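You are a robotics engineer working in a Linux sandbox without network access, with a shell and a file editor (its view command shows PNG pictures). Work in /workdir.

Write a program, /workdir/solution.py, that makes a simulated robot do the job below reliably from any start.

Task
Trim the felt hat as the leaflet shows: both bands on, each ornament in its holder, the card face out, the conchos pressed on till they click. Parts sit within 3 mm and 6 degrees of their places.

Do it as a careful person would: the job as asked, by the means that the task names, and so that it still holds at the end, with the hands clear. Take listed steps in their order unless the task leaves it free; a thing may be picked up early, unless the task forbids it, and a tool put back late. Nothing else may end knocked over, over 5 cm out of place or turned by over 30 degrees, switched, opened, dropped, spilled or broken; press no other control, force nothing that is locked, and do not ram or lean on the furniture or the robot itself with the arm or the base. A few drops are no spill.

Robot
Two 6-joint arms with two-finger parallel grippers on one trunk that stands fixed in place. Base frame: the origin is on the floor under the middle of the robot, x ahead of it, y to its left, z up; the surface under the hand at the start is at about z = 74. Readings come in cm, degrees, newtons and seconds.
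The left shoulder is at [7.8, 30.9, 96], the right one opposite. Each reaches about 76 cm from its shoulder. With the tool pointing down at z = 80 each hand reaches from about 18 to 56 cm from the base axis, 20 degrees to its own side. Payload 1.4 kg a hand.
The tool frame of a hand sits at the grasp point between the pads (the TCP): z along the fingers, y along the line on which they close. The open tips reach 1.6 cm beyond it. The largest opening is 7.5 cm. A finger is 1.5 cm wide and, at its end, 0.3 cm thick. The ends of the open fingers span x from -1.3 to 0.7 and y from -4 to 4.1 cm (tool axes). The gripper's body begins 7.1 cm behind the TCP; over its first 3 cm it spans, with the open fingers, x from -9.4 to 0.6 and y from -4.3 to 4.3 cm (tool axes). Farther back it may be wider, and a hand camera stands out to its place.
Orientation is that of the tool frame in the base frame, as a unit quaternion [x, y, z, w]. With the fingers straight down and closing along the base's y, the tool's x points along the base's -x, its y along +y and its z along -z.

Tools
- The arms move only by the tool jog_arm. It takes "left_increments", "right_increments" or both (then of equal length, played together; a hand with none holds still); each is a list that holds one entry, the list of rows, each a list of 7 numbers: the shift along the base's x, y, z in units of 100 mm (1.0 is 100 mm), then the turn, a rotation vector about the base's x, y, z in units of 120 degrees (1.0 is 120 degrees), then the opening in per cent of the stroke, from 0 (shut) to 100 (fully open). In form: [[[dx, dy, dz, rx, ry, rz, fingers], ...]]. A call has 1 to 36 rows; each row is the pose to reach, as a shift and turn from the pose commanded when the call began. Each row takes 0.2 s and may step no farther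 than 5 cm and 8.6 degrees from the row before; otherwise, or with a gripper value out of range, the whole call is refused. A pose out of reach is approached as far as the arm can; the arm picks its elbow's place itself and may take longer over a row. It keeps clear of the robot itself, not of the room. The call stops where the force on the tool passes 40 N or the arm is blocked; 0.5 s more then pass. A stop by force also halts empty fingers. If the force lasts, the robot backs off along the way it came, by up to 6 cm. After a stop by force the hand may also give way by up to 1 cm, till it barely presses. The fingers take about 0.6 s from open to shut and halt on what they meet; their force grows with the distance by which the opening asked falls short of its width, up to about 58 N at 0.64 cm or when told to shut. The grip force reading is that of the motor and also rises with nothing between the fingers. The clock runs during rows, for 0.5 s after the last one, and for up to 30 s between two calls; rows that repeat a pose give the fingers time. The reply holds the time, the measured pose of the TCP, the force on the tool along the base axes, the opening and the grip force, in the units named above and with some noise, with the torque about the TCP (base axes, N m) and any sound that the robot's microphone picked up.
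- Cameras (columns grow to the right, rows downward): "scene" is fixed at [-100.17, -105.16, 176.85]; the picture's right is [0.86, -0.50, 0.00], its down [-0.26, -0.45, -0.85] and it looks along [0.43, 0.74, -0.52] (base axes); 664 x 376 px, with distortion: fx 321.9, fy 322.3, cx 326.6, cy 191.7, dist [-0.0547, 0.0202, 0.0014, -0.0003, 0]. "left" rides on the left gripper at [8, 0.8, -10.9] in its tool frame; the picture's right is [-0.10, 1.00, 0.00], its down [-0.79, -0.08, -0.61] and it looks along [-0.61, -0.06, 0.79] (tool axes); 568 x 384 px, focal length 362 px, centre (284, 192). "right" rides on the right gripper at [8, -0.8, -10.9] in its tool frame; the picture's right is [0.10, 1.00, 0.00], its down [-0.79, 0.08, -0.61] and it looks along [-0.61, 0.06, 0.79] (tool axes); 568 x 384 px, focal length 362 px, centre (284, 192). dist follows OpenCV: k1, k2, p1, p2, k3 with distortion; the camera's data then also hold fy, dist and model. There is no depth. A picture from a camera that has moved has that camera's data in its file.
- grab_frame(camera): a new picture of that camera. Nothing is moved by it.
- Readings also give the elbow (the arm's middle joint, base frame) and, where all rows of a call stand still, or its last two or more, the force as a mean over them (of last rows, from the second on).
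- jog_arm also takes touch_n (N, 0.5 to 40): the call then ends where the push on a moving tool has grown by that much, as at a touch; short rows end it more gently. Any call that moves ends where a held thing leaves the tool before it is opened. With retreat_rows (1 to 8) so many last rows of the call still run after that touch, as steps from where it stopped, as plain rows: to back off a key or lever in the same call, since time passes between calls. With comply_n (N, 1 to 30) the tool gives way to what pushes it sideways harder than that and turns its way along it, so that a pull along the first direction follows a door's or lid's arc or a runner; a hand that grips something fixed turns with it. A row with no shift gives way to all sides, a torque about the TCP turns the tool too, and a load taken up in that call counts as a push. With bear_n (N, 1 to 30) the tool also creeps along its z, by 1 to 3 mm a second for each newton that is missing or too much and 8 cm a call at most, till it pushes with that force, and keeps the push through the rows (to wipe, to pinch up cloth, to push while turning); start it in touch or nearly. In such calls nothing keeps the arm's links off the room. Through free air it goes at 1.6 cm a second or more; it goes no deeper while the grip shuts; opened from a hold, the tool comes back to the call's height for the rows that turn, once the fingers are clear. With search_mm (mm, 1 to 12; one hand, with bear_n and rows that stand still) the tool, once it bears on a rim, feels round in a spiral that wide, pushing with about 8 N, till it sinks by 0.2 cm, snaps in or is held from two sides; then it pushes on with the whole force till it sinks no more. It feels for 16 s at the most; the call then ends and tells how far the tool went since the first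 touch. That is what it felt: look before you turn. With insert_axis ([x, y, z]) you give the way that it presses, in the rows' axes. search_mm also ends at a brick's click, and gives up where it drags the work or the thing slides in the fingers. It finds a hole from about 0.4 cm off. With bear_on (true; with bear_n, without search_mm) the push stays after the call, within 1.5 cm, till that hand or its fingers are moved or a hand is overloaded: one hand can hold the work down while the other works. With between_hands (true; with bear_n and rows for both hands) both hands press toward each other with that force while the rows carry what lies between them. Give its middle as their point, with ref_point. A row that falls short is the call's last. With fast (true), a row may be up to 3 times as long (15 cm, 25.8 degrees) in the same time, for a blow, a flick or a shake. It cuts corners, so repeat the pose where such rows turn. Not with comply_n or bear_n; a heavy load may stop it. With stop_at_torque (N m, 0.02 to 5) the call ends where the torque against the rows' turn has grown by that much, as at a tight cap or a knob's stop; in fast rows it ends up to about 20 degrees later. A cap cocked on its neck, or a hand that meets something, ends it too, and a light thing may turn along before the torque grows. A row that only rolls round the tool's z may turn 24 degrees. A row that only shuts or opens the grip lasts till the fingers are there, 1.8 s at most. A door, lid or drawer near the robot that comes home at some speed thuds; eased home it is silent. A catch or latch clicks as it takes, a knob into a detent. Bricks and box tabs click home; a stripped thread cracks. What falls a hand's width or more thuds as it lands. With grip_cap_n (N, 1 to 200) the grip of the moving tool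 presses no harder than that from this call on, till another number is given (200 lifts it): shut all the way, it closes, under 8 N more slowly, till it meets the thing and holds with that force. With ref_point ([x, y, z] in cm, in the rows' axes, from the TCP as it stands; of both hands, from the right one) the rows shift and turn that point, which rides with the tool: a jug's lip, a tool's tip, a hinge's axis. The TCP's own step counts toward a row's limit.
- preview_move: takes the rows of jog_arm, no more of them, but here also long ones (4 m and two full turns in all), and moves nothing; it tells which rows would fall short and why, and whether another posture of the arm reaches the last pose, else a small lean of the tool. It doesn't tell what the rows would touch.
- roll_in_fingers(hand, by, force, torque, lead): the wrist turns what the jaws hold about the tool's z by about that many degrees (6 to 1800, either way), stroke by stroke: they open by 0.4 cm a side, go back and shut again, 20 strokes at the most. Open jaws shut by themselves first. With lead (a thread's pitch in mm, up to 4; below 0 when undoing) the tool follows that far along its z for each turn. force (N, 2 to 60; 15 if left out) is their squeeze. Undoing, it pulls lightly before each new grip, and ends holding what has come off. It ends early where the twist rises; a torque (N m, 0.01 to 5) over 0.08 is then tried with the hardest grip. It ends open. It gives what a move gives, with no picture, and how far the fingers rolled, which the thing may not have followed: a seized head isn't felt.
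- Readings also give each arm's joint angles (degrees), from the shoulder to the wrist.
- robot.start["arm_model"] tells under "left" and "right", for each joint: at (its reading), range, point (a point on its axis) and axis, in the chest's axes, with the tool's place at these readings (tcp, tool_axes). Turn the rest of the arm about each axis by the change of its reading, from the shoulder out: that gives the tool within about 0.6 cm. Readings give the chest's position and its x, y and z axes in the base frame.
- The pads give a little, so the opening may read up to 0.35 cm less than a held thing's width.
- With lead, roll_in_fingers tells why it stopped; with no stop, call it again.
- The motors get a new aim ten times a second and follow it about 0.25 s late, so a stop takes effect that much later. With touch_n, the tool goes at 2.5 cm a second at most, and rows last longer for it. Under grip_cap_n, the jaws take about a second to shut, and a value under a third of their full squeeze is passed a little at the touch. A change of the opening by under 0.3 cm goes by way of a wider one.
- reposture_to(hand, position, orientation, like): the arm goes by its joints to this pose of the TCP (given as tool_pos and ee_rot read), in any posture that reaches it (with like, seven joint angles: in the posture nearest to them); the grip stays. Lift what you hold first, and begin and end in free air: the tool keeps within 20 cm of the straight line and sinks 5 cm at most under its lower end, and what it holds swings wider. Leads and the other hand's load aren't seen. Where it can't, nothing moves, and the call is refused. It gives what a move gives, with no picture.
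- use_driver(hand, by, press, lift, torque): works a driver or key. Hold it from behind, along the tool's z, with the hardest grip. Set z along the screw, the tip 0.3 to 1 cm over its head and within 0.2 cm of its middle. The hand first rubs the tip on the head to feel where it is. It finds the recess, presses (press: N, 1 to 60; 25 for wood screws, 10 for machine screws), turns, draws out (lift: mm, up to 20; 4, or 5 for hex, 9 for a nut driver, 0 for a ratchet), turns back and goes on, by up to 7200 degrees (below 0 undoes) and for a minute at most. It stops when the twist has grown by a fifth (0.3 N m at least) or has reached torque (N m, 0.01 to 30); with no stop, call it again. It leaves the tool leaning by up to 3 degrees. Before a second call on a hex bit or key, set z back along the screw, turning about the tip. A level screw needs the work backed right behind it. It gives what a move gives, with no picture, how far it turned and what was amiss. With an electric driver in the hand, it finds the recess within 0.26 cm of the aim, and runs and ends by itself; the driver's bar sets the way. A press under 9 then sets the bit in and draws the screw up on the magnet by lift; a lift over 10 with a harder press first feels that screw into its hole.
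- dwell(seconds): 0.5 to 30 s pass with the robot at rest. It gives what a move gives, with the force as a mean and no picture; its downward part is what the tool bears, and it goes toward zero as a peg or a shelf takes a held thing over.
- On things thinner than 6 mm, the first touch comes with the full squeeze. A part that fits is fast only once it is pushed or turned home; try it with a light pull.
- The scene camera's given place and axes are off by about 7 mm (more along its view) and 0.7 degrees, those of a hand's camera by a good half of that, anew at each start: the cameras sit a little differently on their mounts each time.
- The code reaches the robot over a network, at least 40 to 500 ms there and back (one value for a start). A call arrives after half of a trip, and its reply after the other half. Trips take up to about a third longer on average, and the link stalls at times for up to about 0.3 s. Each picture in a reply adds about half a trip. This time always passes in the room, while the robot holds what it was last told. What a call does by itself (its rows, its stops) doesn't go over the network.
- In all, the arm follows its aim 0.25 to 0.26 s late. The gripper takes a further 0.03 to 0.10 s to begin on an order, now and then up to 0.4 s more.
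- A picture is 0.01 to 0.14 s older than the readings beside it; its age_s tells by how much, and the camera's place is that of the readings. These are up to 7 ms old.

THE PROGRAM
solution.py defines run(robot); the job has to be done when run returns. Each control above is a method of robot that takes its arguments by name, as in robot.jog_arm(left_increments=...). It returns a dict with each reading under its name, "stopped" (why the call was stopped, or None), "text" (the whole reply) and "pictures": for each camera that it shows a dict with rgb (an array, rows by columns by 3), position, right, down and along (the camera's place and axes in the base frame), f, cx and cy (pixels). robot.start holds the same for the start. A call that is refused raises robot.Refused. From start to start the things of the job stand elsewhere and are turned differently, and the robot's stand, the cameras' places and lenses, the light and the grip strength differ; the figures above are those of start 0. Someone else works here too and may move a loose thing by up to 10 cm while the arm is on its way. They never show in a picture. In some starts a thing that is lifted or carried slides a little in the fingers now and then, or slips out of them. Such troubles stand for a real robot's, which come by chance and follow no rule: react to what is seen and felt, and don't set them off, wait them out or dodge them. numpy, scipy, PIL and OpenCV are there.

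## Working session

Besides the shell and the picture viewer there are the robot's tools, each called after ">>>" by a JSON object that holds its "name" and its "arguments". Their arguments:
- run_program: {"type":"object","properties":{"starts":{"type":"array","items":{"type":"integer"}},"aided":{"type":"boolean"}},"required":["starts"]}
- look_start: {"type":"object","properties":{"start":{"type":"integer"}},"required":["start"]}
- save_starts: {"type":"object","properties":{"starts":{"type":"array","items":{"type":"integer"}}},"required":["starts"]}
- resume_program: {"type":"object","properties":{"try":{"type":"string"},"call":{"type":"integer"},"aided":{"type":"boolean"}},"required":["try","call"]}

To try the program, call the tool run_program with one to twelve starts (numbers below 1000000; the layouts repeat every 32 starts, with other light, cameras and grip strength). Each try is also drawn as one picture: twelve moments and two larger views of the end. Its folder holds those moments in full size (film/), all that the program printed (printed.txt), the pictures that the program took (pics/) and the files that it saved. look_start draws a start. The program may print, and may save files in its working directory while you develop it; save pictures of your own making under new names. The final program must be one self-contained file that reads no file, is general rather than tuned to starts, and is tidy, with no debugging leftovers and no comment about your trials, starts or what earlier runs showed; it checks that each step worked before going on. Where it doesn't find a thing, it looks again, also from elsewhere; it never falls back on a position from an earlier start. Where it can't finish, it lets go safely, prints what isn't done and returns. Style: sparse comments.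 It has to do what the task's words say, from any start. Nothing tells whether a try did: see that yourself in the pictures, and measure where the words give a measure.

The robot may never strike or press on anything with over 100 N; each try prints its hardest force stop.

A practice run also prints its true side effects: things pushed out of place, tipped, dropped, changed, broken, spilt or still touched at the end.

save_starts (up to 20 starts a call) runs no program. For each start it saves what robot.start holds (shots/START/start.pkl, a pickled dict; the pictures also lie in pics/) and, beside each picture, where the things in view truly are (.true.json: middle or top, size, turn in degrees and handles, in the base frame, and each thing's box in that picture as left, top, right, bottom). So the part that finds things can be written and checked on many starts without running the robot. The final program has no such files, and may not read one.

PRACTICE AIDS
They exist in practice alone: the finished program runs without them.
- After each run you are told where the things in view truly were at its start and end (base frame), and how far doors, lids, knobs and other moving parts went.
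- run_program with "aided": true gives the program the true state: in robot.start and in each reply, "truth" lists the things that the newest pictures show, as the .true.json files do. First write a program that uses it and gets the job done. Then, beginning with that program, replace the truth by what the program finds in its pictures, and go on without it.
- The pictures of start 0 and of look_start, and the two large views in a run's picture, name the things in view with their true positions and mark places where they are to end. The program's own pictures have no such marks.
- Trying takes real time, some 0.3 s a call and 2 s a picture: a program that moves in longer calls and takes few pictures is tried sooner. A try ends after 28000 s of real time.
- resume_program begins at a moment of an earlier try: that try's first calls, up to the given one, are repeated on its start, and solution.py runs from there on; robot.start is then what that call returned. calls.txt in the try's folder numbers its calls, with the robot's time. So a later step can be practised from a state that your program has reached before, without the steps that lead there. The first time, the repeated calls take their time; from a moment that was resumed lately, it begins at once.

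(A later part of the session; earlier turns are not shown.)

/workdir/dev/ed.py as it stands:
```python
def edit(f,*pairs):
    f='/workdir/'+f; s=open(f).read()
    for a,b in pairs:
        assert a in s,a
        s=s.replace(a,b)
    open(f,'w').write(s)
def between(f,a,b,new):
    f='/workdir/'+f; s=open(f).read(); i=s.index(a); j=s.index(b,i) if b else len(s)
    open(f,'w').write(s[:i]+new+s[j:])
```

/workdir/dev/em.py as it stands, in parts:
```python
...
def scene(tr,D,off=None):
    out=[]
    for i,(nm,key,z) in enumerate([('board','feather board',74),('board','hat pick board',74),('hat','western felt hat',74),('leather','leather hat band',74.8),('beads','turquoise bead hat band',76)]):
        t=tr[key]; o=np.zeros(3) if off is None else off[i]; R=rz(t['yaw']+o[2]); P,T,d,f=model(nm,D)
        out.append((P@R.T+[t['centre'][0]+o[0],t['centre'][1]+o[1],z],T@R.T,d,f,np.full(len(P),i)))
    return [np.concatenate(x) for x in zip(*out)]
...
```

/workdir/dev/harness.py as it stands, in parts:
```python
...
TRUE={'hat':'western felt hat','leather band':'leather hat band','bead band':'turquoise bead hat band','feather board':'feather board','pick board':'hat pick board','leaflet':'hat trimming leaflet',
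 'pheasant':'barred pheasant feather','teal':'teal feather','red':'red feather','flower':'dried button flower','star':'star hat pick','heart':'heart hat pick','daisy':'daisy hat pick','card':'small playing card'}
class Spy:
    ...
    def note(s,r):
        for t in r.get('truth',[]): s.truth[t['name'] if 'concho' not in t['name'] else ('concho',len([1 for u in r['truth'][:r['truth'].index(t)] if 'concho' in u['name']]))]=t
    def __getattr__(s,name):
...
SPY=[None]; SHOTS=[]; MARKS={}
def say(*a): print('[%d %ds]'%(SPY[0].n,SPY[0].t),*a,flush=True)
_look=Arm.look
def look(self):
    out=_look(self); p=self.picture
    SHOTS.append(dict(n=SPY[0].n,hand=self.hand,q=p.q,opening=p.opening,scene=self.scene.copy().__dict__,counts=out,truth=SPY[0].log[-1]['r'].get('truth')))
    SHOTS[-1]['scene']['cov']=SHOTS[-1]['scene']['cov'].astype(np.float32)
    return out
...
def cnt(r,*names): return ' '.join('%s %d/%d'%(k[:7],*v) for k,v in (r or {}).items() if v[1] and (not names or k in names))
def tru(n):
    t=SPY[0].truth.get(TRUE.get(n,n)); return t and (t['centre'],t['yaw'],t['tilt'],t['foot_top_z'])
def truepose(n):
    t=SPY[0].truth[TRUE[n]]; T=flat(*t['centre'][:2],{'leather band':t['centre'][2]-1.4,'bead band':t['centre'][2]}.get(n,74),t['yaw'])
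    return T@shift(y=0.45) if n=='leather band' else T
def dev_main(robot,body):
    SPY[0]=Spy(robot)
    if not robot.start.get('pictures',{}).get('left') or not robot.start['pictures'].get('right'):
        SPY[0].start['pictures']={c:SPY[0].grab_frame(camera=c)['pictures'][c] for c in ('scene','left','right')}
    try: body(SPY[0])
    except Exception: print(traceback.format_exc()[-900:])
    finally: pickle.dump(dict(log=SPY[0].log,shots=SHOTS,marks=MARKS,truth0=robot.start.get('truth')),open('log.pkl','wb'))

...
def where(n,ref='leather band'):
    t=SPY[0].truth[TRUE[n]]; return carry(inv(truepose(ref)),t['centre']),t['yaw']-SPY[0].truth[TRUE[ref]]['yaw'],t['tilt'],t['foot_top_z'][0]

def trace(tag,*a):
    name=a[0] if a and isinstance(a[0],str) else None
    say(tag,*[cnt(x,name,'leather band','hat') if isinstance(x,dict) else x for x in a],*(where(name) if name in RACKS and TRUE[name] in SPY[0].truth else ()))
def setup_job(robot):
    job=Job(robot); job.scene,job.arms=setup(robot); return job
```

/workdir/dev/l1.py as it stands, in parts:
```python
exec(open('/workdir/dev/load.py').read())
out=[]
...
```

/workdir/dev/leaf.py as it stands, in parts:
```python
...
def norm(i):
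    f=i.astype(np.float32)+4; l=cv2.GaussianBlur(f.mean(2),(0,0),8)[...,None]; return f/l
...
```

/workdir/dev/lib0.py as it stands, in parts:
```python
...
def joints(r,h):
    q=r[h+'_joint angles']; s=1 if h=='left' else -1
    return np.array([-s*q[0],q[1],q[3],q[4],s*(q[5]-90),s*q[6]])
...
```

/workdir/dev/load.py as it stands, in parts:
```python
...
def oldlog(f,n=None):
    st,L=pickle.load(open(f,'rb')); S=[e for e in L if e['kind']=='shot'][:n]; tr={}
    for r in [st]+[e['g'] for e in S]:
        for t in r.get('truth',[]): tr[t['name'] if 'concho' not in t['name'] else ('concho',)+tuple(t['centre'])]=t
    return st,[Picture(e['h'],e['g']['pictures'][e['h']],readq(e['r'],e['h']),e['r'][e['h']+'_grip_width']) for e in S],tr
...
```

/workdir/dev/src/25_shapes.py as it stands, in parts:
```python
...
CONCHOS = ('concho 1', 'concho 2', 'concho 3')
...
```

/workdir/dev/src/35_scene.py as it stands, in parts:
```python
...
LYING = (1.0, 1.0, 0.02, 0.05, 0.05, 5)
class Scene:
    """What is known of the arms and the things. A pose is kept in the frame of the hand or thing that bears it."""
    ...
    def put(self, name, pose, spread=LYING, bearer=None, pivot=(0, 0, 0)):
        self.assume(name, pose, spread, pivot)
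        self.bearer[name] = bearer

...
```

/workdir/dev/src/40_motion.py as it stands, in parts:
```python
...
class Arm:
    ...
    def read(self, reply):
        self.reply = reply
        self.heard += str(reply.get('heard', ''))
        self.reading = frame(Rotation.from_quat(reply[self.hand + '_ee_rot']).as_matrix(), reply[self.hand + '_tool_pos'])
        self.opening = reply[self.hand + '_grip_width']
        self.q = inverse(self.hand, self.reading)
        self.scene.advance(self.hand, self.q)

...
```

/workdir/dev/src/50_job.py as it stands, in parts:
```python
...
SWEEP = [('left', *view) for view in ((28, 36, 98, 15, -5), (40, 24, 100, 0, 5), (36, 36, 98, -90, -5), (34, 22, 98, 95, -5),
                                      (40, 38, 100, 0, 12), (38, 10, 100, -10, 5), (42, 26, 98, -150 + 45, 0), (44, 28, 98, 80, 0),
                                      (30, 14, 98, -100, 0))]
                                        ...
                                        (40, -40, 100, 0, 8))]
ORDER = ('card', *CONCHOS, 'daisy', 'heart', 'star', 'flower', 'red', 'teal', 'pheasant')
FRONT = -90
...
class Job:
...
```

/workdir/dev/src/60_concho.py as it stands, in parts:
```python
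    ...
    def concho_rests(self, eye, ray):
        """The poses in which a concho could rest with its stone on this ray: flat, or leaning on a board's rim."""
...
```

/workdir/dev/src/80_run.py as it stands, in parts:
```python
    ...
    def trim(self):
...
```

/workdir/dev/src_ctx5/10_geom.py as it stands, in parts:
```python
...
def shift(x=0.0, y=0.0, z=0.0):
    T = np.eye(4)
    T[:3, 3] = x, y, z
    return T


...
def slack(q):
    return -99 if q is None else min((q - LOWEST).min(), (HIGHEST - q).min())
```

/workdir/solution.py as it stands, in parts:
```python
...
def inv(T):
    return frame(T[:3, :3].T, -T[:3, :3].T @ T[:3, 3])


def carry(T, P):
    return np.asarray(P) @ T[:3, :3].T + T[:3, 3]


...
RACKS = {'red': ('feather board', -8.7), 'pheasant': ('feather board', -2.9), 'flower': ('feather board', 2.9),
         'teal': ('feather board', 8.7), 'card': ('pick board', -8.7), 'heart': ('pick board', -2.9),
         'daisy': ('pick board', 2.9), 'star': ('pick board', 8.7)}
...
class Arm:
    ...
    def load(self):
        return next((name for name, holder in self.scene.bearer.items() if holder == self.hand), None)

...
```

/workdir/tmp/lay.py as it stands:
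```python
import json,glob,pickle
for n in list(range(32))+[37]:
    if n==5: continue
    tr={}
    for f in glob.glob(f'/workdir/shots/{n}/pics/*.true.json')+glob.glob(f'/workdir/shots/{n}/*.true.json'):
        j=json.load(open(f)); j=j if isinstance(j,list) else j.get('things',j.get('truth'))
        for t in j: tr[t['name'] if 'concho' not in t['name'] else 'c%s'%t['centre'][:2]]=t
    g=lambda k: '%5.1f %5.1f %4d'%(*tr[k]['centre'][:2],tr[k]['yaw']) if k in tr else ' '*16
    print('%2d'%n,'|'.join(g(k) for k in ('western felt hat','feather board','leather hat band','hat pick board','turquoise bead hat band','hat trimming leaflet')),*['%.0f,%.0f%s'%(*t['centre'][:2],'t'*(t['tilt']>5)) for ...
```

```bash
cd /workdir && cat dev/src/55_ornament.py dev/src/60_concho.py dev/src/80_run.py
```

```text
    # ------------------------------------------------------------ the card, the picks, the feathers and the flower

    def ornament_grasps(self, name):
        if name == 'flower':
            return [(abs(pitch) / 40, aim((0, 0, 10.5), yaw, pitch)) for yaw in range(0, 181, 30) for pitch in range(-20, 41, 10)]
        height = KINDS[name].length - (1.5 if name in FEATHERS else 0.8)
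        return [(abs(pitch) / 40, aim((0, 0, height), yaw, pitch)) for yaw in (0, 180) for pitch in range(-30, 41, 10)]

    def lift_ornament(self, name):
        scene, kind, board = self.scene, KINDS[name], RACKS[name][0]
        arm, ahead = self.use(SIDES[board]), heading(scene[board]) + 90
        seen = arm.view(carry(scene[name], (0, 0, 0.65 * kind.length)), (ahead, ahead - 25, ahead + 25), 58, 23, [name])
        trace('rack', name, seen)
        if seen and seen[board][1] > 15 and not seen[board][0]:
            raise Failed(f'the {board} is not where it was')
        seat, width, options = self.seat(name), 2 * kind.depth, []
        for cost, grasp in self.ornament_grasps(name):
            poses = [T @ shift(z=height) @ grasp for T in (scene[name], seat) for height in (0, 2.5, 4.2)]
            hidden = not scene.clear_line((poses[4] @ MOUNT[arm.hand])[:3, 3], carry(seat, (0, 0, 2.6)), [name, 'leather band'])
            options.append((cost + 3 * hidden, poses, grasp))
        plan = self.rank(arm, options, width + 0.7, [name])
        if not plan:
            raise Failed(f'the {arm.hand} hand cannot bring the {name} to its holder')
        grasp = plan[1]
        trace('plan', name, plan[0], heading(grasp), tilt_of(grasp @ DOWN))
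        off = self.take(arm, name, grasp, kind.length - grasp[2, 3] + 1.8, width + 2.2, width)
        spread = (0.1, 0.1, 0.1, 2, 2, 2) if name == 'flower' else (0.12, 0.04, 0.1, 0.7, 2, 0.6)
        scene.put(name, screw(off * (1, 0, 1, 0, 1, 0)) @ inv(grasp), spread, arm.hand, grasp[:3, 3])
        arm.slide(shift(*4.2 * scene[name][:3, 2]) @ arm.tool, pace=0.4)
        arm.look()

    def fit_ornament(self, name):
        scene, kind = self.scene, KINDS[name]
        if not self.holder(name):
            self.lift_ornament(name)
        arm = self.holder(name)
        (self.pocket if name == 'card' else self.thread)(arm, name)
        above = kind.length - inv(scene.value[name])[2, 3] + 3
        trace('release', name, self.misfit(name))
        arm.set_fingers(arm.grip + 0.9)
        scene.put(name, SEATS[name][1], (0.08, 0.08, 0.3, 3, 3, 4), 'leather band')
        arm.slide(shift(z=above) @ arm.tool, pace=0.4)
        ahead = heading(scene['hat']) + 90
        seen = arm.view(carry(scene[name], (0, 0, 0.55 * kind.length)), ahead + np.array([0, 25, -25, 50, -50]), 50, 24, [name])
        trace('check', name, seen, self.misfit(name))
        if seen and seen[name][1] > kind.enough and not (seen[name][0] and abs(self.misfit(name)[2]) < 0.5):
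            raise Failed(f'the {name} is not seated')

    def thread(self, arm, name):
        """Lead a stem along the line of sight into its tube. If it lands on the rim, lift it and try again."""
        scene, mouth = self.scene, 2.55

        def height():
            return self.misfit(name)[2] - mouth

        def goal(z, peck=(0, 0)):
            held = scene.value[name]
            eye = (inv(held) @ MOUNT[arm.hand])[:3, 3]
            lean = eye * (1, 1, 0) / eye[2]
            aside = peck[0] * unit(lean) + peck[1] * np.cross(unit(lean), UP) + lean * min(z, 1) * (z > -0.3)
            return self.seat(name) @ shift(*aside + (0, 0, mouth + z)) @ inv(held), held[:3, 3]

        arm.travel(goal(2.6)[0])
        self.recheck(arm)
        arm.settle(*goal(1.3), 0.15, 3)
        self.recheck(arm)
        for peck in ((0, 0), (0, 0), (0.15, 0), (-0.15, 0), (0, 0.12), (0, -0.12), (0.3, 0), (-0.3, 0)):
            arm.settle(*goal(0.5, peck), 0.12, 3)
            self.recheck(arm)
            arm.settle(*goal(0.3, peck), 0.07, 3)
            arm.nudge(*goal(-0.2, peck), free=False)
            for push in (0.5, 0.6):
                if -0.45 < height() < 0.5:
                    arm.nudge(*goal(min(height(), 0) - push, np.multiply(peck, 0.5)), free=False)
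            trace('peck', name, peck, self.misfit(name))
            if height() < -0.4:
                break
            arm.nudge(*goal(max(height(), 0) + 0.5, peck), free=False)
        else:
            raise Failed(f'the {name} does not go into its holder')
        for _ in range(6):
            if height() > 0.4 - mouth:
                arm.nudge(*goal(max(height() - 0.7, 0.1 - mouth)), free=False)
        if height() > 0.8 - mouth:
            raise Failed(f'the {name} sticks in its holder')

    def pocket(self, arm, name):
        """Dip one corner of the card into the pocket, slide it to the end wall, and right the card as it sinks."""
        scene, mouth = self.scene, 1.54
        side = np.sign((inv(scene.value[name]) @ MOUNT[arm.hand])[0, 3])

        def heights():
            return carry(inv(self.seat(name)) @ scene[name], [(-1.9 * side, 0, 0), (1.9 * side, 0, 0)])[:, 2] - mouth

        def goal(x, y, z, tilt=9):
            corner = scene.value[name] @ shift(-1.9 * side)
            return self.seat(name) @ shift(side * (x - 1.99), y, mouth + z) @ turn('y', -side * tilt) @ inv(corner), corner[:3, 3]

        arm.travel(goal(1.2, -0.3, 2.4)[0])
        self.recheck(arm)
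        arm.settle(*goal(0.8, -0.3, 1.1), 0.15, 3)
        self.recheck(arm)
        for back, along in ((0.04, 0), (0.12, 0.15), (-0.04, 0), (0.2, 0.3), (0.04, 0.3), (-0.12, 0.15), (0.12, 0.45)):
            arm.settle(*goal(0.7, -0.2, 0.4), 0.12, 3)
            self.recheck(arm)
            arm.settle(*goal(0.6, back, 0.3), 0.07, 3)
            for z in (-0.3, -0.5):
                if heights()[0] > -0.22:
                    arm.nudge(*goal(0.55, back, z), free=False)
            trace('dip', name, heights(), self.misfit(name))
            if heights()[0] < -0.15:
                arm.nudge(*goal(-0.1 - along, 0, -0.35), free=False)
                trace('slid', name, heights(), self.misfit(name))
                for z, tilt in ((-0.9, 7), (-1.1, 3), (-1.35, 0)):
                    if heights()[1] > -0.45:
                        arm.nudge(*goal(-along / 2, 0, z, tilt), free=False)
                        trace('sink', name, heights(), self.misfit(name))
                if heights()[1] < -0.4:
                    break
            arm.nudge(*goal(0.3, 0, 0.4), free=False)
        else:
            raise Failed('the card does not go into its pocket')
        self.recheck(arm)
        for _ in range(3):
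            if heights().max() > 0.35 - mouth:
                arm.nudge(*goal(0.09, 0, 0.05 - mouth, 0), free=False)
        if heights().max() > 0.7 - mouth:
            raise Failed('the card sticks in its pocket')
        for _ in range(3):
            # The seated card is a handle by which to turn the band square on the hat.
            askew = heading(scene.value['leather band'])
            if abs(askew) > 1.2:
                T, point = goal(0.09, 0, 0.2 - mouth, 0)
                arm.nudge(scene['hat'] @ turn('z', -askew - 0.5 * np.sign(askew)) @ inv(scene['hat']) @ T, point, False)
                scene.doubt('leather band', (0.03, 0.03, 0, 0, 0, 0.5 * abs(askew)))
                scene.doubt('bead band', (0.03, 0.03, 0, 0, 0, 0.5 * abs(askew)))
                self.recheck(arm)
                trace('square', askew, heading(scene.value['leather band']), tru('leather band'), tru('hat'))

    # ------------------------------------------------------------ the conchos

    def concho_rests(self, eye, ray):
        """The poses in which a concho could rest with its stone on this ray: flat, or leaning on a board's rim."""
        def stone(z):
            return eye + ray * (TABLE + z - eye[2]) / ray[2]

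        boards = [self.scene[board] for board in ('feather board', 'pick board')]
        rests = [shift(*stone(1.0)[:2], TABLE)]
        for board in boards:
            local = carry(inv(board), stone(1.35))[:2]
            outside = np.abs(local) - (12.5, 15)
            if outside.max() < 0.6:
                rests = [shift(*stone(1.86)[:2], TABLE + 0.86)]
            if -0.3 < outside.max() < 2.2:
                away = heading(board) + np.degrees(np.arctan2(*(np.sign(local) * (outside == outside.max()))[::-1]))
                rests.append(flat(*stone(1.4), away) @ turn('y', 25) @ shift(z=-1))
        return rests

    def spot_conchos(self, picture):
        """Add the conchos that a picture shows and that are not known yet."""
        scene = self.scene
        scene.advance(picture.hand, picture.q)
        camera = scene.camera(picture.hand)
        for u, radius in picture.turquoise_spots():
            ray = carry(camera, np.r_[(u - picture.centre) / picture.focal, 1]) - camera[:3, 3]
            depth = (TABLE + 1.3 - camera[2, 3]) / min(ray[2], -0.1)
            point, free = camera[:3, 3] + depth * ray, [name for name in CONCHOS if name not in scene]
            known = [name for name in CONCHOS if name in scene and np.linalg.norm(scene[name][:2, 3] - point[:2]) < 2.2]
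            if not free or known or not 0.32 < radius * depth / picture.focal < 0.75 or not scene.clear_line(camera[:3, 3], point + UP, margin=0.3):
                continue
            trials = []
            for pose in self.concho_rests(camera[:3, 3], ray):
                trial = scene.copy()
                trial.put(free[0], pose, (0.25, 0.25, 0.1, 1, 4, 0.01) if tilt_of(pose) > 5 else (0.25, 0.25, 0.03, 0.2, 0.2, 0.01))
                trials.append((trial.track(free[0], picture)[0], trial))
            found, trial = max(trials, key=lambda trial: trial[0])
            trace('spot', point, radius * depth / picture.focal, [trial[0] for trial in trials])
            if found >= KINDS[free[0]].enough:
                scene.adopt(trial)

    def find_conchos(self, views):
        for hand, *view in views:
            if all(name in self.scene for name in CONCHOS):
                break
            self.spot_conchos(self.glance(self.use(hand), *view))

    def inspect_concho(self, name):
        """Look at a concho from close by and from two sides, and settle how it rests."""
        scene, pictures = self.scene, []
        point = carry(scene[name], UP)
        arm = self.use('left' if point[1] > 0 else 'right')
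        for side in (35, -35):
            if arm.view(point, arm.bearing(point) + side * np.array([1, 0.5, 1.7, 0, 2.3]), 32, 19, [name]) is not None:
                pictures.append(arm.picture)
        scene.forget(name)
        trials = []
        for picture in pictures:
            scene.advance(arm.hand, picture.q)
            camera = scene.camera(arm.hand)
            for u, _ in picture.turquoise_spots():
                ray = carry(camera, np.r_[(u - picture.centre) / picture.focal, 1]) - camera[:3, 3]
                for pose in self.concho_rests(camera[:3, 3], ray):
                    if np.linalg.norm(pose[:2, 3] - point[:2]) < 2.5:
                        trial = scene.copy()
                        trial.put(name, pose, (0.25, 0.25, 0.12, 1.5, 5, 0.01) if tilt_of(pose) > 5 else (0.25, 0.25, 0.03, 0.2, 0.2, 0.01))
                        trials.append((sum(trial.track(name, other)[0] for other in [picture] + [p for p in pictures if p is not picture]), trial))
        found, trial = max(trials, key=lambda trial: trial[0], default=(0, None))
        trace('inspect', name, [(count, round(tilt_of(trial[name]))) for count, trial in trials], trial and trial[name][:3, 3], tc(point))
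        if found < KINDS[name].enough * max(len(pictures), 1):
            raise Failed('a concho is not where it was')
        scene.adopt(trial)

    def rim_grasp(self, arm, name, place, pitch, opening):
        """The best grasp with this pitch round a concho at a place: (cost, grasp) or None."""
        grasps = [tip_grasp((0, 0, 0.2), yaw, pitch) for yaw in range(0, 360, 15)]
        options = [(abs(pitch) / 25, [place @ shift(z=z) @ grasp for z in (0, 4.2)], grasp) for grasp in grasps]
        return self.rank(arm, options, opening, [name], 0.55)

    def plan_carry(self, arm, name, start, end):
        """The cheapest way (cost, grasp at the start, grasp at the end) to carry a concho between two places, or None."""
        plans = []
        for pitch in (0, 10, -10, 20, -20, 30, -30, 38):
            if plans and abs(pitch) / 12.5 > min(plan[0] for plan in plans):
                break
            taking = self.rim_grasp(arm, name, start, pitch, 3.9)
            leaving = taking and self.rim_grasp(arm, name, end, pitch, 3.3)
            if leaving:
                plans.append((taking[0] + leaving[0], taking[1], leaving[1]))
        return min(plans, key=lambda plan: plan[0], default=None)

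    def relay_places(self, name):
        """Flat free places, those that suit both arms first."""
        P = np.array([(x, y, z) for x in range(22, 56, 2) for y in range(-20, 28, 2) for z in (TABLE, TABLE + 0.86)])
        rings = np.r_[oval(1.8, 1.8, -0.1, 8)[0], oval(3, 3, 1.6, 12)[0], oval(2.6, 2.6, 0.6, 12)[0]]
        d = self.scene.distance(P[:, None] + rings, [name])
        P = P[(d[:, :8] < 0).all(1) & (d[:, 8:] > 0.5).all(1)]
        far = np.max([np.linalg.norm((P - BASE[hand])[:, :2], axis=1) for hand in HANDS], 0)
        cost = np.maximum(far, 44) - 1.5 * np.minimum(self.scene.distance(P + 8 * UP, [name], 7), 7)
        return [shift(*p) for p in P[np.argsort(cost)][:60:3]]

    def lift_concho(self, arm, name, grasp):
        off = self.take(arm, name, grasp, 2.2, 4.2, 2.3)
        self.scene.put(name, screw(off * (1, 0, 1, 0, 1, 0)) @ inv(grasp), (0.1, 0.1, 0.1, 1.5, 1.5, 0.01), arm.hand)
        arm.slide(shift(z=3) @ arm.tool, pace=0.4)
        arm.look()
        trace('lift', name, arm.seen, gap(inv(self.scene.value[name]), grasp))

    def relay(self, name, stud):
        """Set a concho down where the right hand can take it to its stud."""
        scene, plans = self.scene, []
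        for hand in sorted(HANDS, key=lambda hand: np.linalg.norm(scene[name][:3, 3] - BASE[hand])):
            if not plans and self.plan_carry(self.arms[hand], name, scene[name], scene[name]):
                for place in self.relay_places(name):
                    first = self.plan_carry(self.arms[hand], name, scene[name], place)
                    second = first and self.plan_carry(self.arms['right'], name, place, stud)
                    if second:
                        plans.append((first[0] + second[0], hand, place, *first[1:]))
                    if len(plans) > 3 or (plans and plans[-1][0] < 1):
                        break
        if not plans:
            raise Failed('a concho is out of reach')
        cost, hand, place, taking, leaving = min(plans, key=lambda plan: plan[0])
        trace('relay', name, cost, hand, place[:3, 3], tilt_of(taking @ DOWN))
        arm = self.use(hand)
        self.lift_concho(arm, name, taking)
        spin = leaving @ inv(taking)
        arm.travel(place @ shift(z=2.5) @ spin @ inv(scene.value[name]))
        arm.look()
        arm.slide(place @ shift(z=-0.1) @ spin @ inv(scene.value[name]), pace=0.3, free=False)
        arm.set_fingers(3.4)
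        scene.put(name, shift(*scene[name][:2, 3], place[2, 3]), (0.3, 0.3, 0.03, 0.2, 0.2, 0.01))
        arm.slide(shift(z=4) @ arm.tool)
        if not arm.look()[name][0]:
            self.inspect_concho(name)

    def press_concho(self, arm, name, stud):
        scene = self.scene
        options = [(0, [scene['hat'] @ stud @ flat(0, 0, z, yaw) @ inv(scene.value[name]) for z in (0, 3.2)], yaw) for yaw in range(0, 360, 10)]
        plan = self.rank(arm, options, 3.3, [name], 0.55)
        if not plan:
            raise Failed('the stud is out of reach')

        def goal(z, aside=(0, 0)):
            return scene['hat'] @ stud @ flat(*aside, z, plan[1]) @ inv(scene.value[name]), scene.value[name][:3, 3]

        arm.travel(goal(3.2)[0])
        self.recheck(arm)
        arm.settle(*goal(1.8), 0.15, 3)
        self.recheck(arm)
        arm.heard = ''
        for aside in ((0, 0), (0, 0), (0.15, 0), (-0.15, 0), (0, 0.15), (0, -0.15)):
            arm.settle(*goal(0.9, aside), 0.1, 3)
            self.recheck(arm)
            arm.settle(*goal(0.65, aside), 0.07, 3)
            for z in np.arange(0.1, -3, -0.5):
                arm.nudge(*goal(z, aside), free=False)
                trace('press', z, carry(inv(scene['hat'] @ stud), scene[name][:3, 3]), arm.reply[arm.hand + '_wrist_force'], arm.heard, tc(scene[name][:3, 3], 'hat'))
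                if arm.heard or arm.reply[arm.hand + '_wrist_force'][2] > 20:
                    break
            if 'snap' in arm.heard or 'click' in arm.heard:
                break
            arm.nudge(*goal(0.9, aside), free=False)
        else:
            raise Failed('a concho does not click on')
        arm.nudge(*goal(0), free=False)
        arm.set_fingers(3.3)
        scene.put(name, stud @ turn('z', plan[1]), (0.05, 0.05, 0.05, 0.5, 0.5, 0.01), 'hat')
        arm.slide(shift(z=4) @ arm.tool)
        arm.look()
        trace('check', name, arm.seen, tc(scene[name][:3, 3], 'hat'))

    def fit_concho(self, name):
        scene, arm = self.scene, self.arms['right']
        stud = shift(*STUDS[CONCHOS.index(name)], 0.6)
        if not arm.load:
            if name not in scene:
                self.find_conchos(SWEEP)
            if name not in scene:
                raise Failed('a concho is not to be found')
            self.inspect_concho(name)
            plan = tilt_of(scene[name]) < 5 and self.plan_carry(arm, name, scene[name], scene['hat'] @ stud)
            if not plan or plan[0] > 5:
                self.relay(name, scene['hat'] @ stud)
                plan = self.plan_carry(self.use('right'), name, scene[name], scene['hat'] @ stud)
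            if not plan:
                raise Failed('a concho is out of reach')
            self.lift_concho(self.use('right'), name, plan[1])
        self.press_concho(arm, name, stud)

    # ------------------------------------------------------------ the steps in their order

    def back_off(self):
        """Raise both hands out of whatever they are in."""
        for arm in self.arms.values():
            if arm.asked == 0 and not arm.load:
                arm.set_fingers(2)
            for rise in (5, 3, 1.5):
                path = arm.tool[2, 3] < 97 and arm.straight(arm.tool, shift(z=rise) @ arm.tool)
                if path:
                    arm.follow(path, pace=0.4, free=False)
                    break

    def recover(self, name, failure):
        scene, words = self.scene, str(failure)
        self.back_off()
        for other in ('hat', 'feather board', 'pick board', 'leather band', 'bead band'):
            if f'the {other} is not where' in words or f'missed the {other}' in words or f'the {other} slipped' in words:
                self.find_again(other)
        if name in CONCHOS and not self.holder(name) and 'reach' not in words and 'hat' not in words:
            scene.forget(name)

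    def attempt(self, name, step, *arguments):
        for _ in range(4):
            try:
                step(*arguments)
                self.done.append(name)
                trace('DONE', name)
                return True
            except Failed as failure:
                self.troubles[name] = str(failure)
                trace('FAILED', name, failure)
                try:
                    self.recover(name, failure)
                except Failed as worse:
                    self.troubles[name] = str(worse)
                    trace('FAILED', name, worse)
        return False

    def trim(self):
        if (self.attempt('survey', self.survey) and self.attempt('hat', self.turn_hat)
                and all(self.attempt(name, self.fit_band, name) for name in ('leather band', 'bead band'))):
            for name in ORDER:
                self.attempt(name, self.fit_concho if name in CONCHOS else self.fit_ornament, name)
                if self.holder(name):
                    break
            for name in CONCHOS:
                if name not in self.done and not any(arm.load for arm in self.arms.values()):
                    self.attempt(name, self.fit_concho, name)
        for hand, arm in self.arms.items():
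            arm.travel(REST[hand])
        for name in ('leather band', 'bead band', *ORDER):
            if name not in self.done:
                print(f'Not done: {name}. {self.troubles.get(name, "")}')
```

```bash
cd /workdir && cat dev/e8.py | head -70; cat dev/ed.py; ls start0/pics shots/7 shots/7/pics; python3 tmp/lay.py 2>/dev/null | head -40
```

```text
def face_grasps(name):
    K=KINDS[name]
    if name=='flower': return [(aim((0,0,10.5),yaw,p),2.1,abs(p)/40) for yaw in (0,90,180) for p in range(-20,41,10)]
    z=K.length-(1.5 if name in FEATHERS else .8)
    return [(aim((0,0,z),yaw,p),2*K.depth,abs(p)/40) for yaw in (0,180) for p in range(-30,41,10)]
def edge_grasps(name):
    K=KINDS[name]; z={'card':5.3}.get(name,7.2 if name in PICKS else K.length-3.5)
    return [(aim((0,0,z),90,p),2*K.width,abs(p-20)/40) for p in range(0,41,10)]
def choose(sc,a,name,grasps):
    S=sc[SEATS[name][0]]@SEATS[name][1]; best=[]
    for G,w,cost in grasps:
        poses=[B@shift(z=h)@G for B in (sc[name],S) for h in (0,2,4.2)]; q=[a.joints_for(T) for T in poses]; sl=min(map(slack,q))
        if sl<3: continue
        c=a.clearance(q,w+.7,skip=[name]).min(); vis=all(sc.clear_line((T@MOUNT[a.hand])[:3,3],carry(S,(0,0,2.45)),[name,'leather band']) for T in poses[4:])
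        best.append((cost+max(0,12-sl)/6+6*max(0,.6-c)+3*(not vis),sl,c,vis,G,w))
    best.sort(key=lambda b:b[0]); say(name,'plan',np.round(best[0][:4],2),np.round(best[0][4][:3,[0,2]].T.ravel(),2)); return best[0][4:]
def do(sc,a,name,grasps):
    K=KINDS[name]; top=carry(sc[name],(0,0,K.length*.65)); y=heading(sc[name])+90
    say(cnt(a.view(top,[y,y-25,y+25],58,23,[name]),name),sc.value[name][:3,2])
    G,w=choose(sc,a,name,grasps); at=lambda h: sc[name]@shift(z=h)@G
    a.travel(at(K.length-G[2,3]+3.5),w+2.2); r=a.look(); a.slide(at(K.length-G[2,3]+2)); a.settle(at(K.length-G[2,3]+1.8),tries=3)
    a.slide(at(.3)); a.settle(at(0),tries=3); r2=a.look(); a.settle(at(0),tries=3); say('pre',cnt(r,name),cnt(r2,name),gap(a.tool,at(0)))
    a.set_fingers(0,grip_cap_n=40); a.set_fingers(0); d=gap(inv(G)@inv(sc[name])@a.tool,np.eye(4)); face=abs(G[1,1])>.9 and name!='flower'
    d=gap(inv(a.tool)@sc[name]@G,np.eye(4))
    sc.put(name,screw(d*(1,0,1,0,1,0))@inv(G),(.12,.04,.1,1,2,1) if face else (.1,.12,.1,2,1.5,3),a.hand,G[:3,3]); up=a.tool[:3,:3]@sc.value[name][:3,2]
    say('grip',a.opening,a.reply[a.hand+'_gripper_force'],d)
    a.slide(shift(*4.2*up)@a.tool,pace=.4); r=a.look(); say('lift',cnt(r,name),gap(sc.value[name]@G,np.eye(4)),np.array(tru(name)[0])-carry(sc[name],(0,0,K.length/2)))
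    mouth=2.3 if name=='card' else 2.57; tip=lambda: sc.value[name][:3,3]; seat=lambda: sc['leather band']@SEATS[name][1]@shift(z=mouth)
    def goal(d):
        T=seat()@inv(sc.value[name])
        if d<=0 or name=='card': return seat()@shift(y=-.15*(name=='card')*(d>-.3),z=d)@inv(sc.value[name])
        v=unit((T@MOUNT[a.hand])[:3,3]-seat()[:3,3]); return shift(*v/v[2]*min(d,1))@shift(z=max(0,d-1))@T
    off=lambda: gap(inv(seat())@sc[name],np.eye(4))
    def see(tag):
        sc.doubt(name,(.02,.01,.02,.1,.2,.1),G[:3,3]); sc.doubt('hat',(.02,.02,0,0,0,.05)); sc.doubt('leather band',(.01,.01,0,0,0,.1)); r=a.look()
        say(tag,cnt(r,name,'leather band'),off(),a.reply[a.hand+'_wrist_force'],*where(name))
    a.travel(goal(2.5)); a.look(); inside=False
    for attempt in range(4):
        for d in (1,.4): a.settle(goal(d),tip(),.1,3); see(d)
        a.settle(goal(.35),tip(),.07,3); stuck=0
        while stuck<2 and off()[2]>.45-mouth:
            z=off()[2]; a.nudge(goal(max(min(z-.5-.3*(z<-.9),-.25),.15-mouth)),tip(),False); stuck=stuck+1 if z-off()[2]<.2 else 0
            if z>-.6 or stuck: see('down')
        if off()[2]<-1.2: inside=True; break
        a.nudge(a.tool@shift(z=-1-max(0,-off()[2])),tip())
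    say('INSIDE' if inside else 'FAILED',name,attempt,off(),a.bias)
    a.set_fingers(w+.8); sc.put(name,SEATS[name][1],(.08,.08,.1,3,3,4),'leather band')
    a.slide(shift(z=K.length-G[2,3]+3)@a.tool,pace=.4); r=a.look()
    y=heading(sc[name])+90; r=a.view(carry(sc[name],(0,0,K.length/2)),[y+d for d in ((-35,-55,-15) if a.hand=='left' else (35,55,15))],50,25,[name])
    say('check',cnt(r,name,'leather band'),gap(inv(SEATS[name][1])@sc.value[name],np.eye(4)),*where(name),tru('hat')[:2],tru('leather band')[1])
def body(robot):
    sc,A=setup(robot); L,R=A['left'],A['right']; L.travel(aim((24,42,100)))
    for n,g in (('card',face_grasps),('star',face_grasps),('heart',face_grasps),('daisy',face_grasps)): do(sc,R,n,g(n))
    R.travel(aim((24,-42,100)))
    for n,g in (('flower',face_grasps),('red',face_grasps),('teal',face_grasps),('pheasant',face_grasps)): do(sc,L,n,g(n))
def run(robot): dev_main(robot,body)
def edit(f,*pairs):
    f='/workdir/'+f; s=open(f).read()
    for a,b in pairs:
        assert a in s,a
        s=s.replace(a,b)
    open(f,'w').write(s)
def between(f,a,b,new):
    f='/workdir/'+f; s=open(f).read(); i=s.index(a); j=s.index(b,i) if b else len(s)
    open(f,'w').write(s[:i]+new+s[j:])
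shots/7:
pics
start.pkl

shots/7/pics:
000_left.json
000_left.png
000_left.true.json
000_right.json
000_right.png
000_right.true.json
000_scene.json
000_scene.png
000_scene.true.json

start0/pics:
000_left.json
000_left.png
000_right.json
000_right.png
000_scene.json
000_scene.png
 0  38.7 -17.4   90| 37.5  13.0  -90| 33.8  12.6  -90| 38.2 -48.6  -88| 33.7 -48.8  -88| 70.9 -20.8 -104 26,27
 1  48.3  -8.0  -88| 42.8  24.5  -95| 39.1  24.5  -95| 40.3 -41.5  -85| 35.9 -41.9  -85|                 59,21t
 2  42.5  -9.0  -90| 37.5  21.8  -92| 33.8  21.5  -92| 36.3 -41.0  -94| 31.8 -40.7  -94|                 41,43 46,26 51,44
 3  36.2 -14.2  -90| 31.0  17.5  -95| 27.2  17.4  -95| 32.0 -46.6  -81| 27.5 -47.3  -81| 64.5 -13.6  -87 53,19 50,9
 4  38.7  -4.6  -87| 32.5  28.0  -90| 28.8  27.6  -90| 32.8 -36.3  -91| 28.3 -36.2  -91|                 39,49
 6  37.5 -14.0  -90| 31.8  17.3  -91| 26.0  30.2   94| 31.0 -44.6  -92| 26.6 -44.4  -92| 65.6 -12.4  -92 61,24 40,7
 7  38.0  -7.4  -90| 32.5  23.0  -90| 28.8  22.6  -90| 33.2 -40.3  -94| 28.7 -40.0  -94|                 36,44 26,40
 8  42.5  -4.0  -90| 36.6  28.7  -90| 32.8  28.4  -90| 35.9 -35.4  -86| 31.5 -35.8  -86|                 55,28 43,47
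 9  39.3  -9.6  -88| 32.5  21.3  -91| 27.0  24.2  -83| 32.4 -40.7  -90| 27.9 -40.7  -90|                 45,42
10  37.5  -9.0  -90| 30.4  22.0  -92| 26.7  21.7  -92| 32.9 -41.4  -81| 28.5 -42.1  -81|                 30,43 51,22
11  34.9  -4.8    5| 32.5  28.0  -90| 28.8  27.6  -90| 29.5 -35.2  -91| 25.0 -35.1  -91|                 29,33 43,44 49,40
12  48.0  -8.6  -87| 40.8  25.3  -98| 37.1  25.5  -98| 42.2 -39.7  -91| 37.7 -39.6  -91|                 52,37t
13  47.5  -4.0  -90| 40.2  30.7  -90| 36.5  30.3  -90| 41.7 -34.9  -88| 37.2 -35.0  -88|                 59,34 29,-14 37,25
14  35.6  -9.5  -91| 31.9  23.6  -86| 28.3  22.9  -86| 33.0 -40.9  -86| 28.6 -41.2  -86| 67.1  -9.1  -94 41,12 48,27t
15  42.7 -14.1  -90| 37.5  18.0  -90| 35.1  15.6  -93| 38.0 -44.8  -92| 33.5 -44.7  -92|                 32,35 53,11t
16  37.4  -4.5  -90| 31.3  27.5  -89| 27.6  27.0  -89| 31.9 -36.2  -93| 27.4 -36.0  -93|                 52,34 46,40t 34,45
17  42.5  -4.0  -90| 36.9  28.1  -87| 33.8  26.9 -173| 37.3 -36.2  -87| 32.8 -36.5  -87| 70.0  -4.9  -91 40,42t 58,28
18  40.9 -19.5  -89| 35.8  12.0  -90| 32.1  11.6  -90| 36.2 -50.5  -88| 31.7 -50.7  -88|                 56,7 46,29 54,0
19  42.5  -9.0  -90| 37.3  21.8  -92| 33.6  21.5  -92| 36.0 -39.7  -88| 31.5 -39.9  -88|                 34,27 33,41 62,29
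20  43.2 -21.2   -4| 42.5  13.0  -90| 38.8  12.6  -90| 42.5 -51.0  -90| 38.0 -51.0  -90|                 36,27 62,-1 50,-2
21  45.4  -8.4  178| 41.0  22.4  -90| 37.2  22.0  -90| 42.9 -38.6  -93| 38.4 -38.3  -93|                 52,39
22  47.5 -14.0  -90| 41.7  18.1  -86| 38.0  17.5  -86| 43.1 -45.4  -88| 38.6 -45.6  -88|                
23  41.9 -13.1  -88| 37.5  18.0  -90| 31.4  17.9   93| 35.8 -46.4  -82| 31.3 -47.0  -82|                 45,36 50,35
24  47.1 -18.0  -93| 40.7  14.8  -93| 37.0  14.6  -93| 40.9 -50.3  -87| 36.4 -50.5  -87|                
25  47.6 -13.1  -90| 41.5  20.6  -91| 37.8  20.3  -91| 42.8 -45.5  -94| 38.3 -45.2  -94|                 29,-7
26  47.5 -14.0  -90| 40.8  17.1  -90| 37.1  16.7  -90| 41.5 -46.0  -85| 37.0 -46.4  -85|                 46,35 51,35
27  42.5 -19.0  -90| 36.7  15.2  -82| 33.1  14.3  -82| 37.1 -50.8  -83| 32.6 -51.3  -83|                 63,15 53,6
28  37.5 -14.0  -90| 30.8  17.1  -90| 27.1  16.7  -90| 33.0 -45.7  -85| 28.5 -46.1  -85|                 41,37 65,12
29  38.9   1.1  -91| 31.5  32.6  -94| 27.8  32.5  -94| 29.9 -30.0  -88| 25.4 -30.1  -88|                 55,33 54,28
30  44.1  -9.6  -87| 37.5  23.0  -90| 33.8  22.6  -90| 35.0 -41.5  -88| 30.5 -41.7  -88|                 45,40 38,43
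31  35.6  -8.9  -89| 31.0  26.0  -97| 27.3  26.0  -97| 32.9 -40.0  -89| 28.4 -40.1  -89|                 41,38t 40,12t 38,17
37  37.8  -7.5  -87| 31.5  25.6  -96| 27.8  25.6  -96| 30.9 -40.7  -96| 26.4 -40.2  -96|                 57,31 28,26
```

View /workdir/start0/pics/000_scene.png

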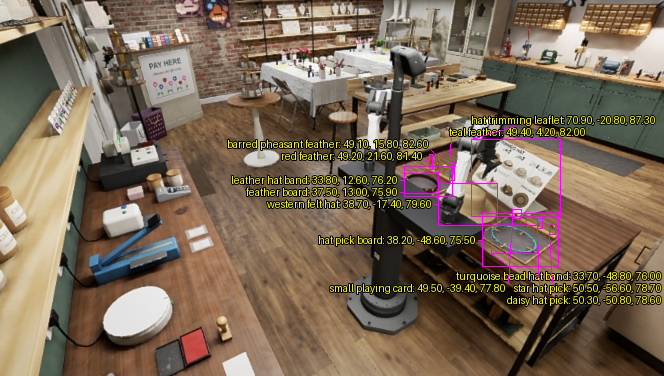

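```bash
cd /workdir && python3 - <<'E'
import sys; sys.path.insert(0,'dev')
from ed import *
between('dev/harness.py','def trace(tag','def setup_job','''def fmt(x,name=None):
    if isinstance(x,dict): return cnt(x,name,'leather band','hat','feather board','pick board')
    if isinstance(x,(float,np.floating)): return '%.2f'%x
    if isinstance(x,(tuple,list)): return '('+' '.join(fmt(y) for y in x)+')'
    return str(x)
def trace(tag,*a):
    name=a[0] if a and isinstance(a[0],str) else None
    try: extra=where(name) if name in RACKS and TRUE[name] in SPY[0].truth else (tru(name),) if name in TRUE and tru(name) else ()
    except Exception: extra=()
    say(tag,*[fmt(x,name) for x in a],*(['|'] if extra else []),*map(fmt,extra))
    if tag=='FAILED': print(SPY[0].n,int(SPY[0].t),tag,*a,flush=True)
def tc(point,ref=None):
    C=[t for k,t in SPY[0].truth.items() if isinstance(k,tuple)]
    if not C: return None
    t=min(C,key=lambda t:np.linalg.norm(np.array(t['centre'])-point)); c=np.array(t['centre'])
    return (carry(inv(truepose(ref)),c) if ref and TRUE[ref] in SPY[0].truth else c),t['tilt']
''')
edit('dev/harness.py',("def say(*a): print('[%d %ds]'%(SPY[0].n,SPY[0].t),*a,flush=True)","TF=open('trace.txt','w')\ndef say(*a): print('[%d %ds]'%(SPY[0].n,SPY[0].t),*a,flush=True,file=TF)"),
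("except Exception: print(traceback.format_exc()[-900:])","except Exception: print(traceback.format_exc()[-500:]); say(traceback.format_exc())"),
("'concho' not in t['name'] else ('concho',len([1 for u in r['truth'][:r['truth'].index(t)] if 'concho' in u['name']]))]=t","'concho' not in t['name'] else s.ckey(t)]=t\n    def ckey(s,t):\n        near=[k for k,u in s.truth.items() if isinstance(k,tuple) and np.linalg.norm(np.subtract(u['centre'],t['centre']))<1.5]\n        if near: return near[0]\n        return ('concho',len(s.truth)+s.n*100)"),
("SPY[0].log[-1]['r'].get('truth')))","SPY[0].log[-1]['r'].get('truth')))\n    SHOTS[-1]['t']=SPY[0].t"))
edit('dev/src/50_job.py',("(42, 26, 98, -150 + 45, 0)","(42, 26, 98, -105, 0)"),("'daisy', 'heart', 'star', 'flower'","'star', 'heart', 'daisy', 'flower'"))
E
cat >> dev/src/80_run.py <<'E'


def run(robot):
    try:
        Job(robot).trim()
    except (Failed, robot.Refused) as failure:
        print(f'The job is not done: {failure}')
E
cat > dev/full.py <<'E'
def run(robot): dev_main(robot,lambda r: Job(r).trim())
E
cat > dev/build.sh <<'E'
#!/bin/bash
# build.sh NAME: dev build with harness + dev/NAME.py ; build.sh final: clean build
cd /workdir
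if [ "$1" = final ]; then cat dev/src/[0-9]*.py | grep -v '^ *trace(' > solution.py; else cat dev/src/[0-9]*.py dev/harness.py dev/$1.py > solution.py; fi
python3 -m py_compile solution.py && wc -l solution.py
E
chmod +x dev/build.sh; dev/build.sh final; python3 -m pyflakes solution.py 2>&1 | head; dev/build.sh full; python3 -c "
import pickle
L=pickle.load(open('runs/024_start7/log.pkl','rb'))
for e in L['log'][-3:]: print({k:(v if k!='truth' else v[:2]) for k,v in e['r'].items()})
" | cut -c1-2500
```

```text
1659 solution.py
python3.13: No module named pyflakes
1770 solution.py
{'stopped': None, 'text': 'every row is in reach', 'every row is in reach': '', 'truth': [{'name': 'western felt hat', 'centre': [38.1, -7.7, 79.6], 'size': [32.2, 29.4, 11.2], 'yaw': -90.0, 'tilt': 0, 'foot_top_z': [74.0, 85.2]}, {'name': 'leather hat band', 'centre': [37.6, -7.8, 75.9], 'size': [22.1, 18.6, 2.8], 'yaw': -94.0, 'tilt': 0, 'foot_top_z': [74.5, 77.3]}]}
{'stopped': None, 'text': 'every row is in reach', 'every row is in reach': '', 'truth': [{'name': 'western felt hat', 'centre': [38.1, -7.7, 79.6], 'size': [32.2, 29.4, 11.2], 'yaw': -90.0, 'tilt': 0, 'foot_top_z': [74.0, 85.2]}, {'name': 'leather hat band', 'centre': [37.6, -7.8, 75.9], 'size': [22.1, 18.6, 2.8], 'yaw': -94.0, 'tilt': 0, 'foot_top_z': [74.5, 77.3]}]}
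{'stopped': None, 'text': "time: 359.5\nleft_tool_pos: [23.75, 43.77, 101.19]\nleft_ee_rot: [-0.008, 1.0, -0.009, -0.001]\nleft_wrist_force: [2.9, 1.1, 2.0]\nleft_wrist_torque: [0.1, -0.03, 0.09]\nleft_grip_width: 3.39\nleft_gripper_force: 0.0\nleft_joint angles: [-32.6, -1.4, 0.0, 98.8, 83.3, 89.1, -31.7]\nleft_elbow: [7.18, 30.82, 122.35]\nright_tool_pos: [22.48, 1.25, 82.05]\nright_ee_rot: [-0.609, 0.789, -0.055, -0.069]\nright_wrist_force: [1.3, 0.0, 1.7]\nright_wrist_torque: [-0.06, -0.02, 0.02]\nright_grip_width: 4.36\nright_gripper_force: 0.0\nright_joint angles: [64.5, 44.5, 0.0, 82.4, 63.1, 92.1, -10.6]\nright_elbow: [14.87, -11.53, 114.93]\nright hand out of reach, approached as far as the arm can: row 30 (row 30: the arm would meet the robot's body; short by 0.7 cm and 0.0 degrees)\nright joints allow a turn about the tool's z of: [130.0, -20.0]\nchest position: [-0.01, 0.01, 96.01]\nchest axes: [[1.0, 0.0, 0.0], [0.0, 1.0, 0.0], [0.0, 0.0, 1.0]]", 'time': 359.5, 'left_tool_pos': [23.75, 43.77, 101.19], 'left_ee_rot': [-0.008, 1.0, -0.009, -0.001], 'left_wrist_force': [2.9, 1.1, 2.0], 'left_wrist_torque': [0.1, -0.03, 0.09], 'left_grip_width': 3.39, 'left_gripper_force': 0.0, 'left_joint angles': [-32.6, -1.4, 0.0, 98.8, 83.3, 89.1, -31.7], 'left_elbow': [7.18, 30.82, 122.35], 'right_tool_pos': [22.48, 1.25, 82.05], 'right_ee_rot': [-0.609, 0.789, -0.055, -0.069], 'right_wrist_force': [1.3, 0.0, 1.7], 'right_wrist_torque': [-0.06, -0.02, 0.02], 'right_grip_width': 4.36, 'right_gripper_force': 0.0, 'right_joint angles': [64.5, 44.5, 0.0, 82.4, 63.1, 92.1, -10.6], 'right_elbow': [14.87, -11.53, 114.93], 'right hand out of reach, approached as far as the arm can': "row 30 (row 30: the arm would meet the robot's body; short by 0.7 cm and 0.0 degrees)", "right joints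 allow a turn about the tool's z of": [130.0, -20.0], 'chest position': [-0.01, 0.01, 96.01], 'chest axes': [[1.0, 0.0, 0.0], [0.0, 1.0, 0.0], [0.0, 0.0, 1.0]], 'truth': [{'name': 'western felt hat', 'centre': [38.1, -7.7, 79.6], 'size': [32.2, 29.4, 11.2], 'yaw': -90.0, 'tilt': 0, 'foot_top_z': [74.0, 85.2]}, {'name': 'leather hat band', 'centre': [37.6, -7.8, 75.9], 'size': [22.1, 18.6, 2.8], 'yaw': -94.0, 'tilt': 0, 'foot_top_z': [74.5, 77.3]}]}
```

```bash
cd /workdir && cat tmp/lay.py | head -30; cat > dev/mock.py <<'E'
"""blind planning test: perfect arms, truth scene"""
exec(open('/workdir/dev/load.py').read())
import traceback
V=len(sys.argv)>2 and sys.argv[2]=='v'
def trace(tag,*a):
    if tag in('FAILED','relay','stroke') or (V and tag in('plan',)): print('   ',tag,*[np.round(x,1) if isinstance(x,(float,np.ndarray)) else x for x in a if not isinstance(x,dict)])
tru=tc=lambda *a: None
class Rob:
    Refused=Failed
    def __init__(s,start): s.start=start
CLOCK=[0]
def play(self,poses,opening=None,**o):
    self.asked=self.asked if opening is None else opening; CLOCK[0]+=len(poses)*.2+.8
    self.opening=self.asked if self.asked>0 else W[0]; self.heard+='snap'
Arm.play=play
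_f=Arm.follow
def follow(self,path,opening=None,pace=1.,free=True,**o):
    _f(self,path,opening,pace,False,**o); self.q=np.array(path[-1]); self.scene.joints[self.hand]=self.q
    assert slack(self.q)>-1,self.q
Arm.follow=follow; Arm.allows=lambda s,T: True
def look(self):
    CLOCK[0]+=1.5; self.seen={n:(50,50) for n in self.scene.bearer}; return self.seen
Arm.look=look; W=[0]
_t=Job.take
def take(self,arm,name,grasp,above,opening,width): W[0]=width; return _t(self,arm,name,grasp,above,opening,width)
Job.take=take; Scene.track=lambda *a:(50,50)
Job.find=lambda self,name,*a,**k: None; Job.inspect_concho=lambda *a:None; Job.find_studs=lambda s:None; Job.find_conchos=lambda *a:None
def layout(n):
    tr={}; C=[]
    fs=glob.glob(f'/workdir/shots/{n}/pics/*.true.json')
    L=[t for f in fs for t in (lambda j: j if isinstance(j,list) else next(v for v in j.values() if isinstance(v,list)))(json.load(open(f)))]
    for f in glob.glob(f'/workdir/runs/008_start{n}/log.pkl'): L+=list(oldlog(f)[2].values())
    for t in L:
        if 'concho' in t['name']:
            if all(np.linalg.norm(np.subtract(t['centre'],c['centre']))>1 for c in C): C.append(t)
        else: tr[t['name']]=t
    return tr,C
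for n in eval(sys.argv[1]):
    tr,C=layout(n); job=Job(Rob(pickle.load(open(f'/workdir/shots/{n}/start.pkl','rb')))); sc=job.scene; CLOCK[0]=0; t0=time.time()
    def survey():
        for m in ('hat','feather board','pick board','leather band','bead band'): sc.put(m,truepose(m,tr))
        if TRUE['leaflet'] in tr: sc.put('leaflet',truepose('leaflet',tr))
        for m,(b,x) in RACKS.items(): sc.put(m,shift(x,11.78,.8),LYING,b)
        for m,c in zip(CONCHOS,C):
            T=shift(*c['centre'][:2],c['foot_top_z'][0])
            if c['tilt']>5: T=job.concho_rests(np.array(c['centre'])+(0,0,20),np.array([0,0,-1.]))[-1]
            sc.put(m,T)
    job.survey=survey; print(n,len(C),'conchos')
    try:
        import io,contextlib
        job.trim()
    except Exception: print(traceback.format_exc()[-700:])
    print('    clock %d cpu %d'%(CLOCK[0],time.time()-t0),flush=True)
E
export OMP_NUM_THREADS=1; timeout 500 python3 dev/mock.py "[7]" v
```

```text
import json,glob,pickle
for n in list(range(32))+[37]:
    if n==5: continue
    tr={}
    for f in glob.glob(f'/workdir/shots/{n}/pics/*.true.json')+glob.glob(f'/workdir/shots/{n}/*.true.json'):
        j=json.load(open(f)); j=j if isinstance(j,list) else j.get('things',j.get('truth'))
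        for t in j: tr[t['name'] if 'concho' not in t['name'] else 'c%s'%t['centre'][:2]]=t
    g=lambda k: '%5.1f %5.1f %4d'%(*tr[k]['centre'][:2],tr[k]['yaw']) if k in tr else ' '*16
    print('%2d'%n,'|'.join(g(k) for k in ('western felt hat','feather board','leather hat band','hat pick board','turquoise bead hat band','hat trimming leaflet')),*['%.0f,%.0f%s'%(*t['centre'][:2],'t'*(t['tilt']>5)) for k,t in tr.items() if k[:2]=='c['])
7 3 conchos
    plan leather band right [9.2 2.6 3. ] -67.2 20.8 [np.float64(4.598873291956049), np.float64(4.008629930834406)]
    FAILED bead band no hand can bring the bead band to the hat
    FAILED bead band no hand can bring the bead band to the hat
    FAILED bead band no hand can bring the bead band to the hat
    FAILED bead band no hand can bring the bead band to the hat
Not done: bead band. no hand can bring the bead band to the hat
Not done: card. 
Not done: concho 1. 
Not done: concho 2. 
Not done: concho 3. 
Not done: star. 
Not done: heart. 
Not done: daisy. 
Not done: flower. 
Not done: red. 
Not done: teal. 
Not done: pheasant. 
    clock 72 cpu 4
```

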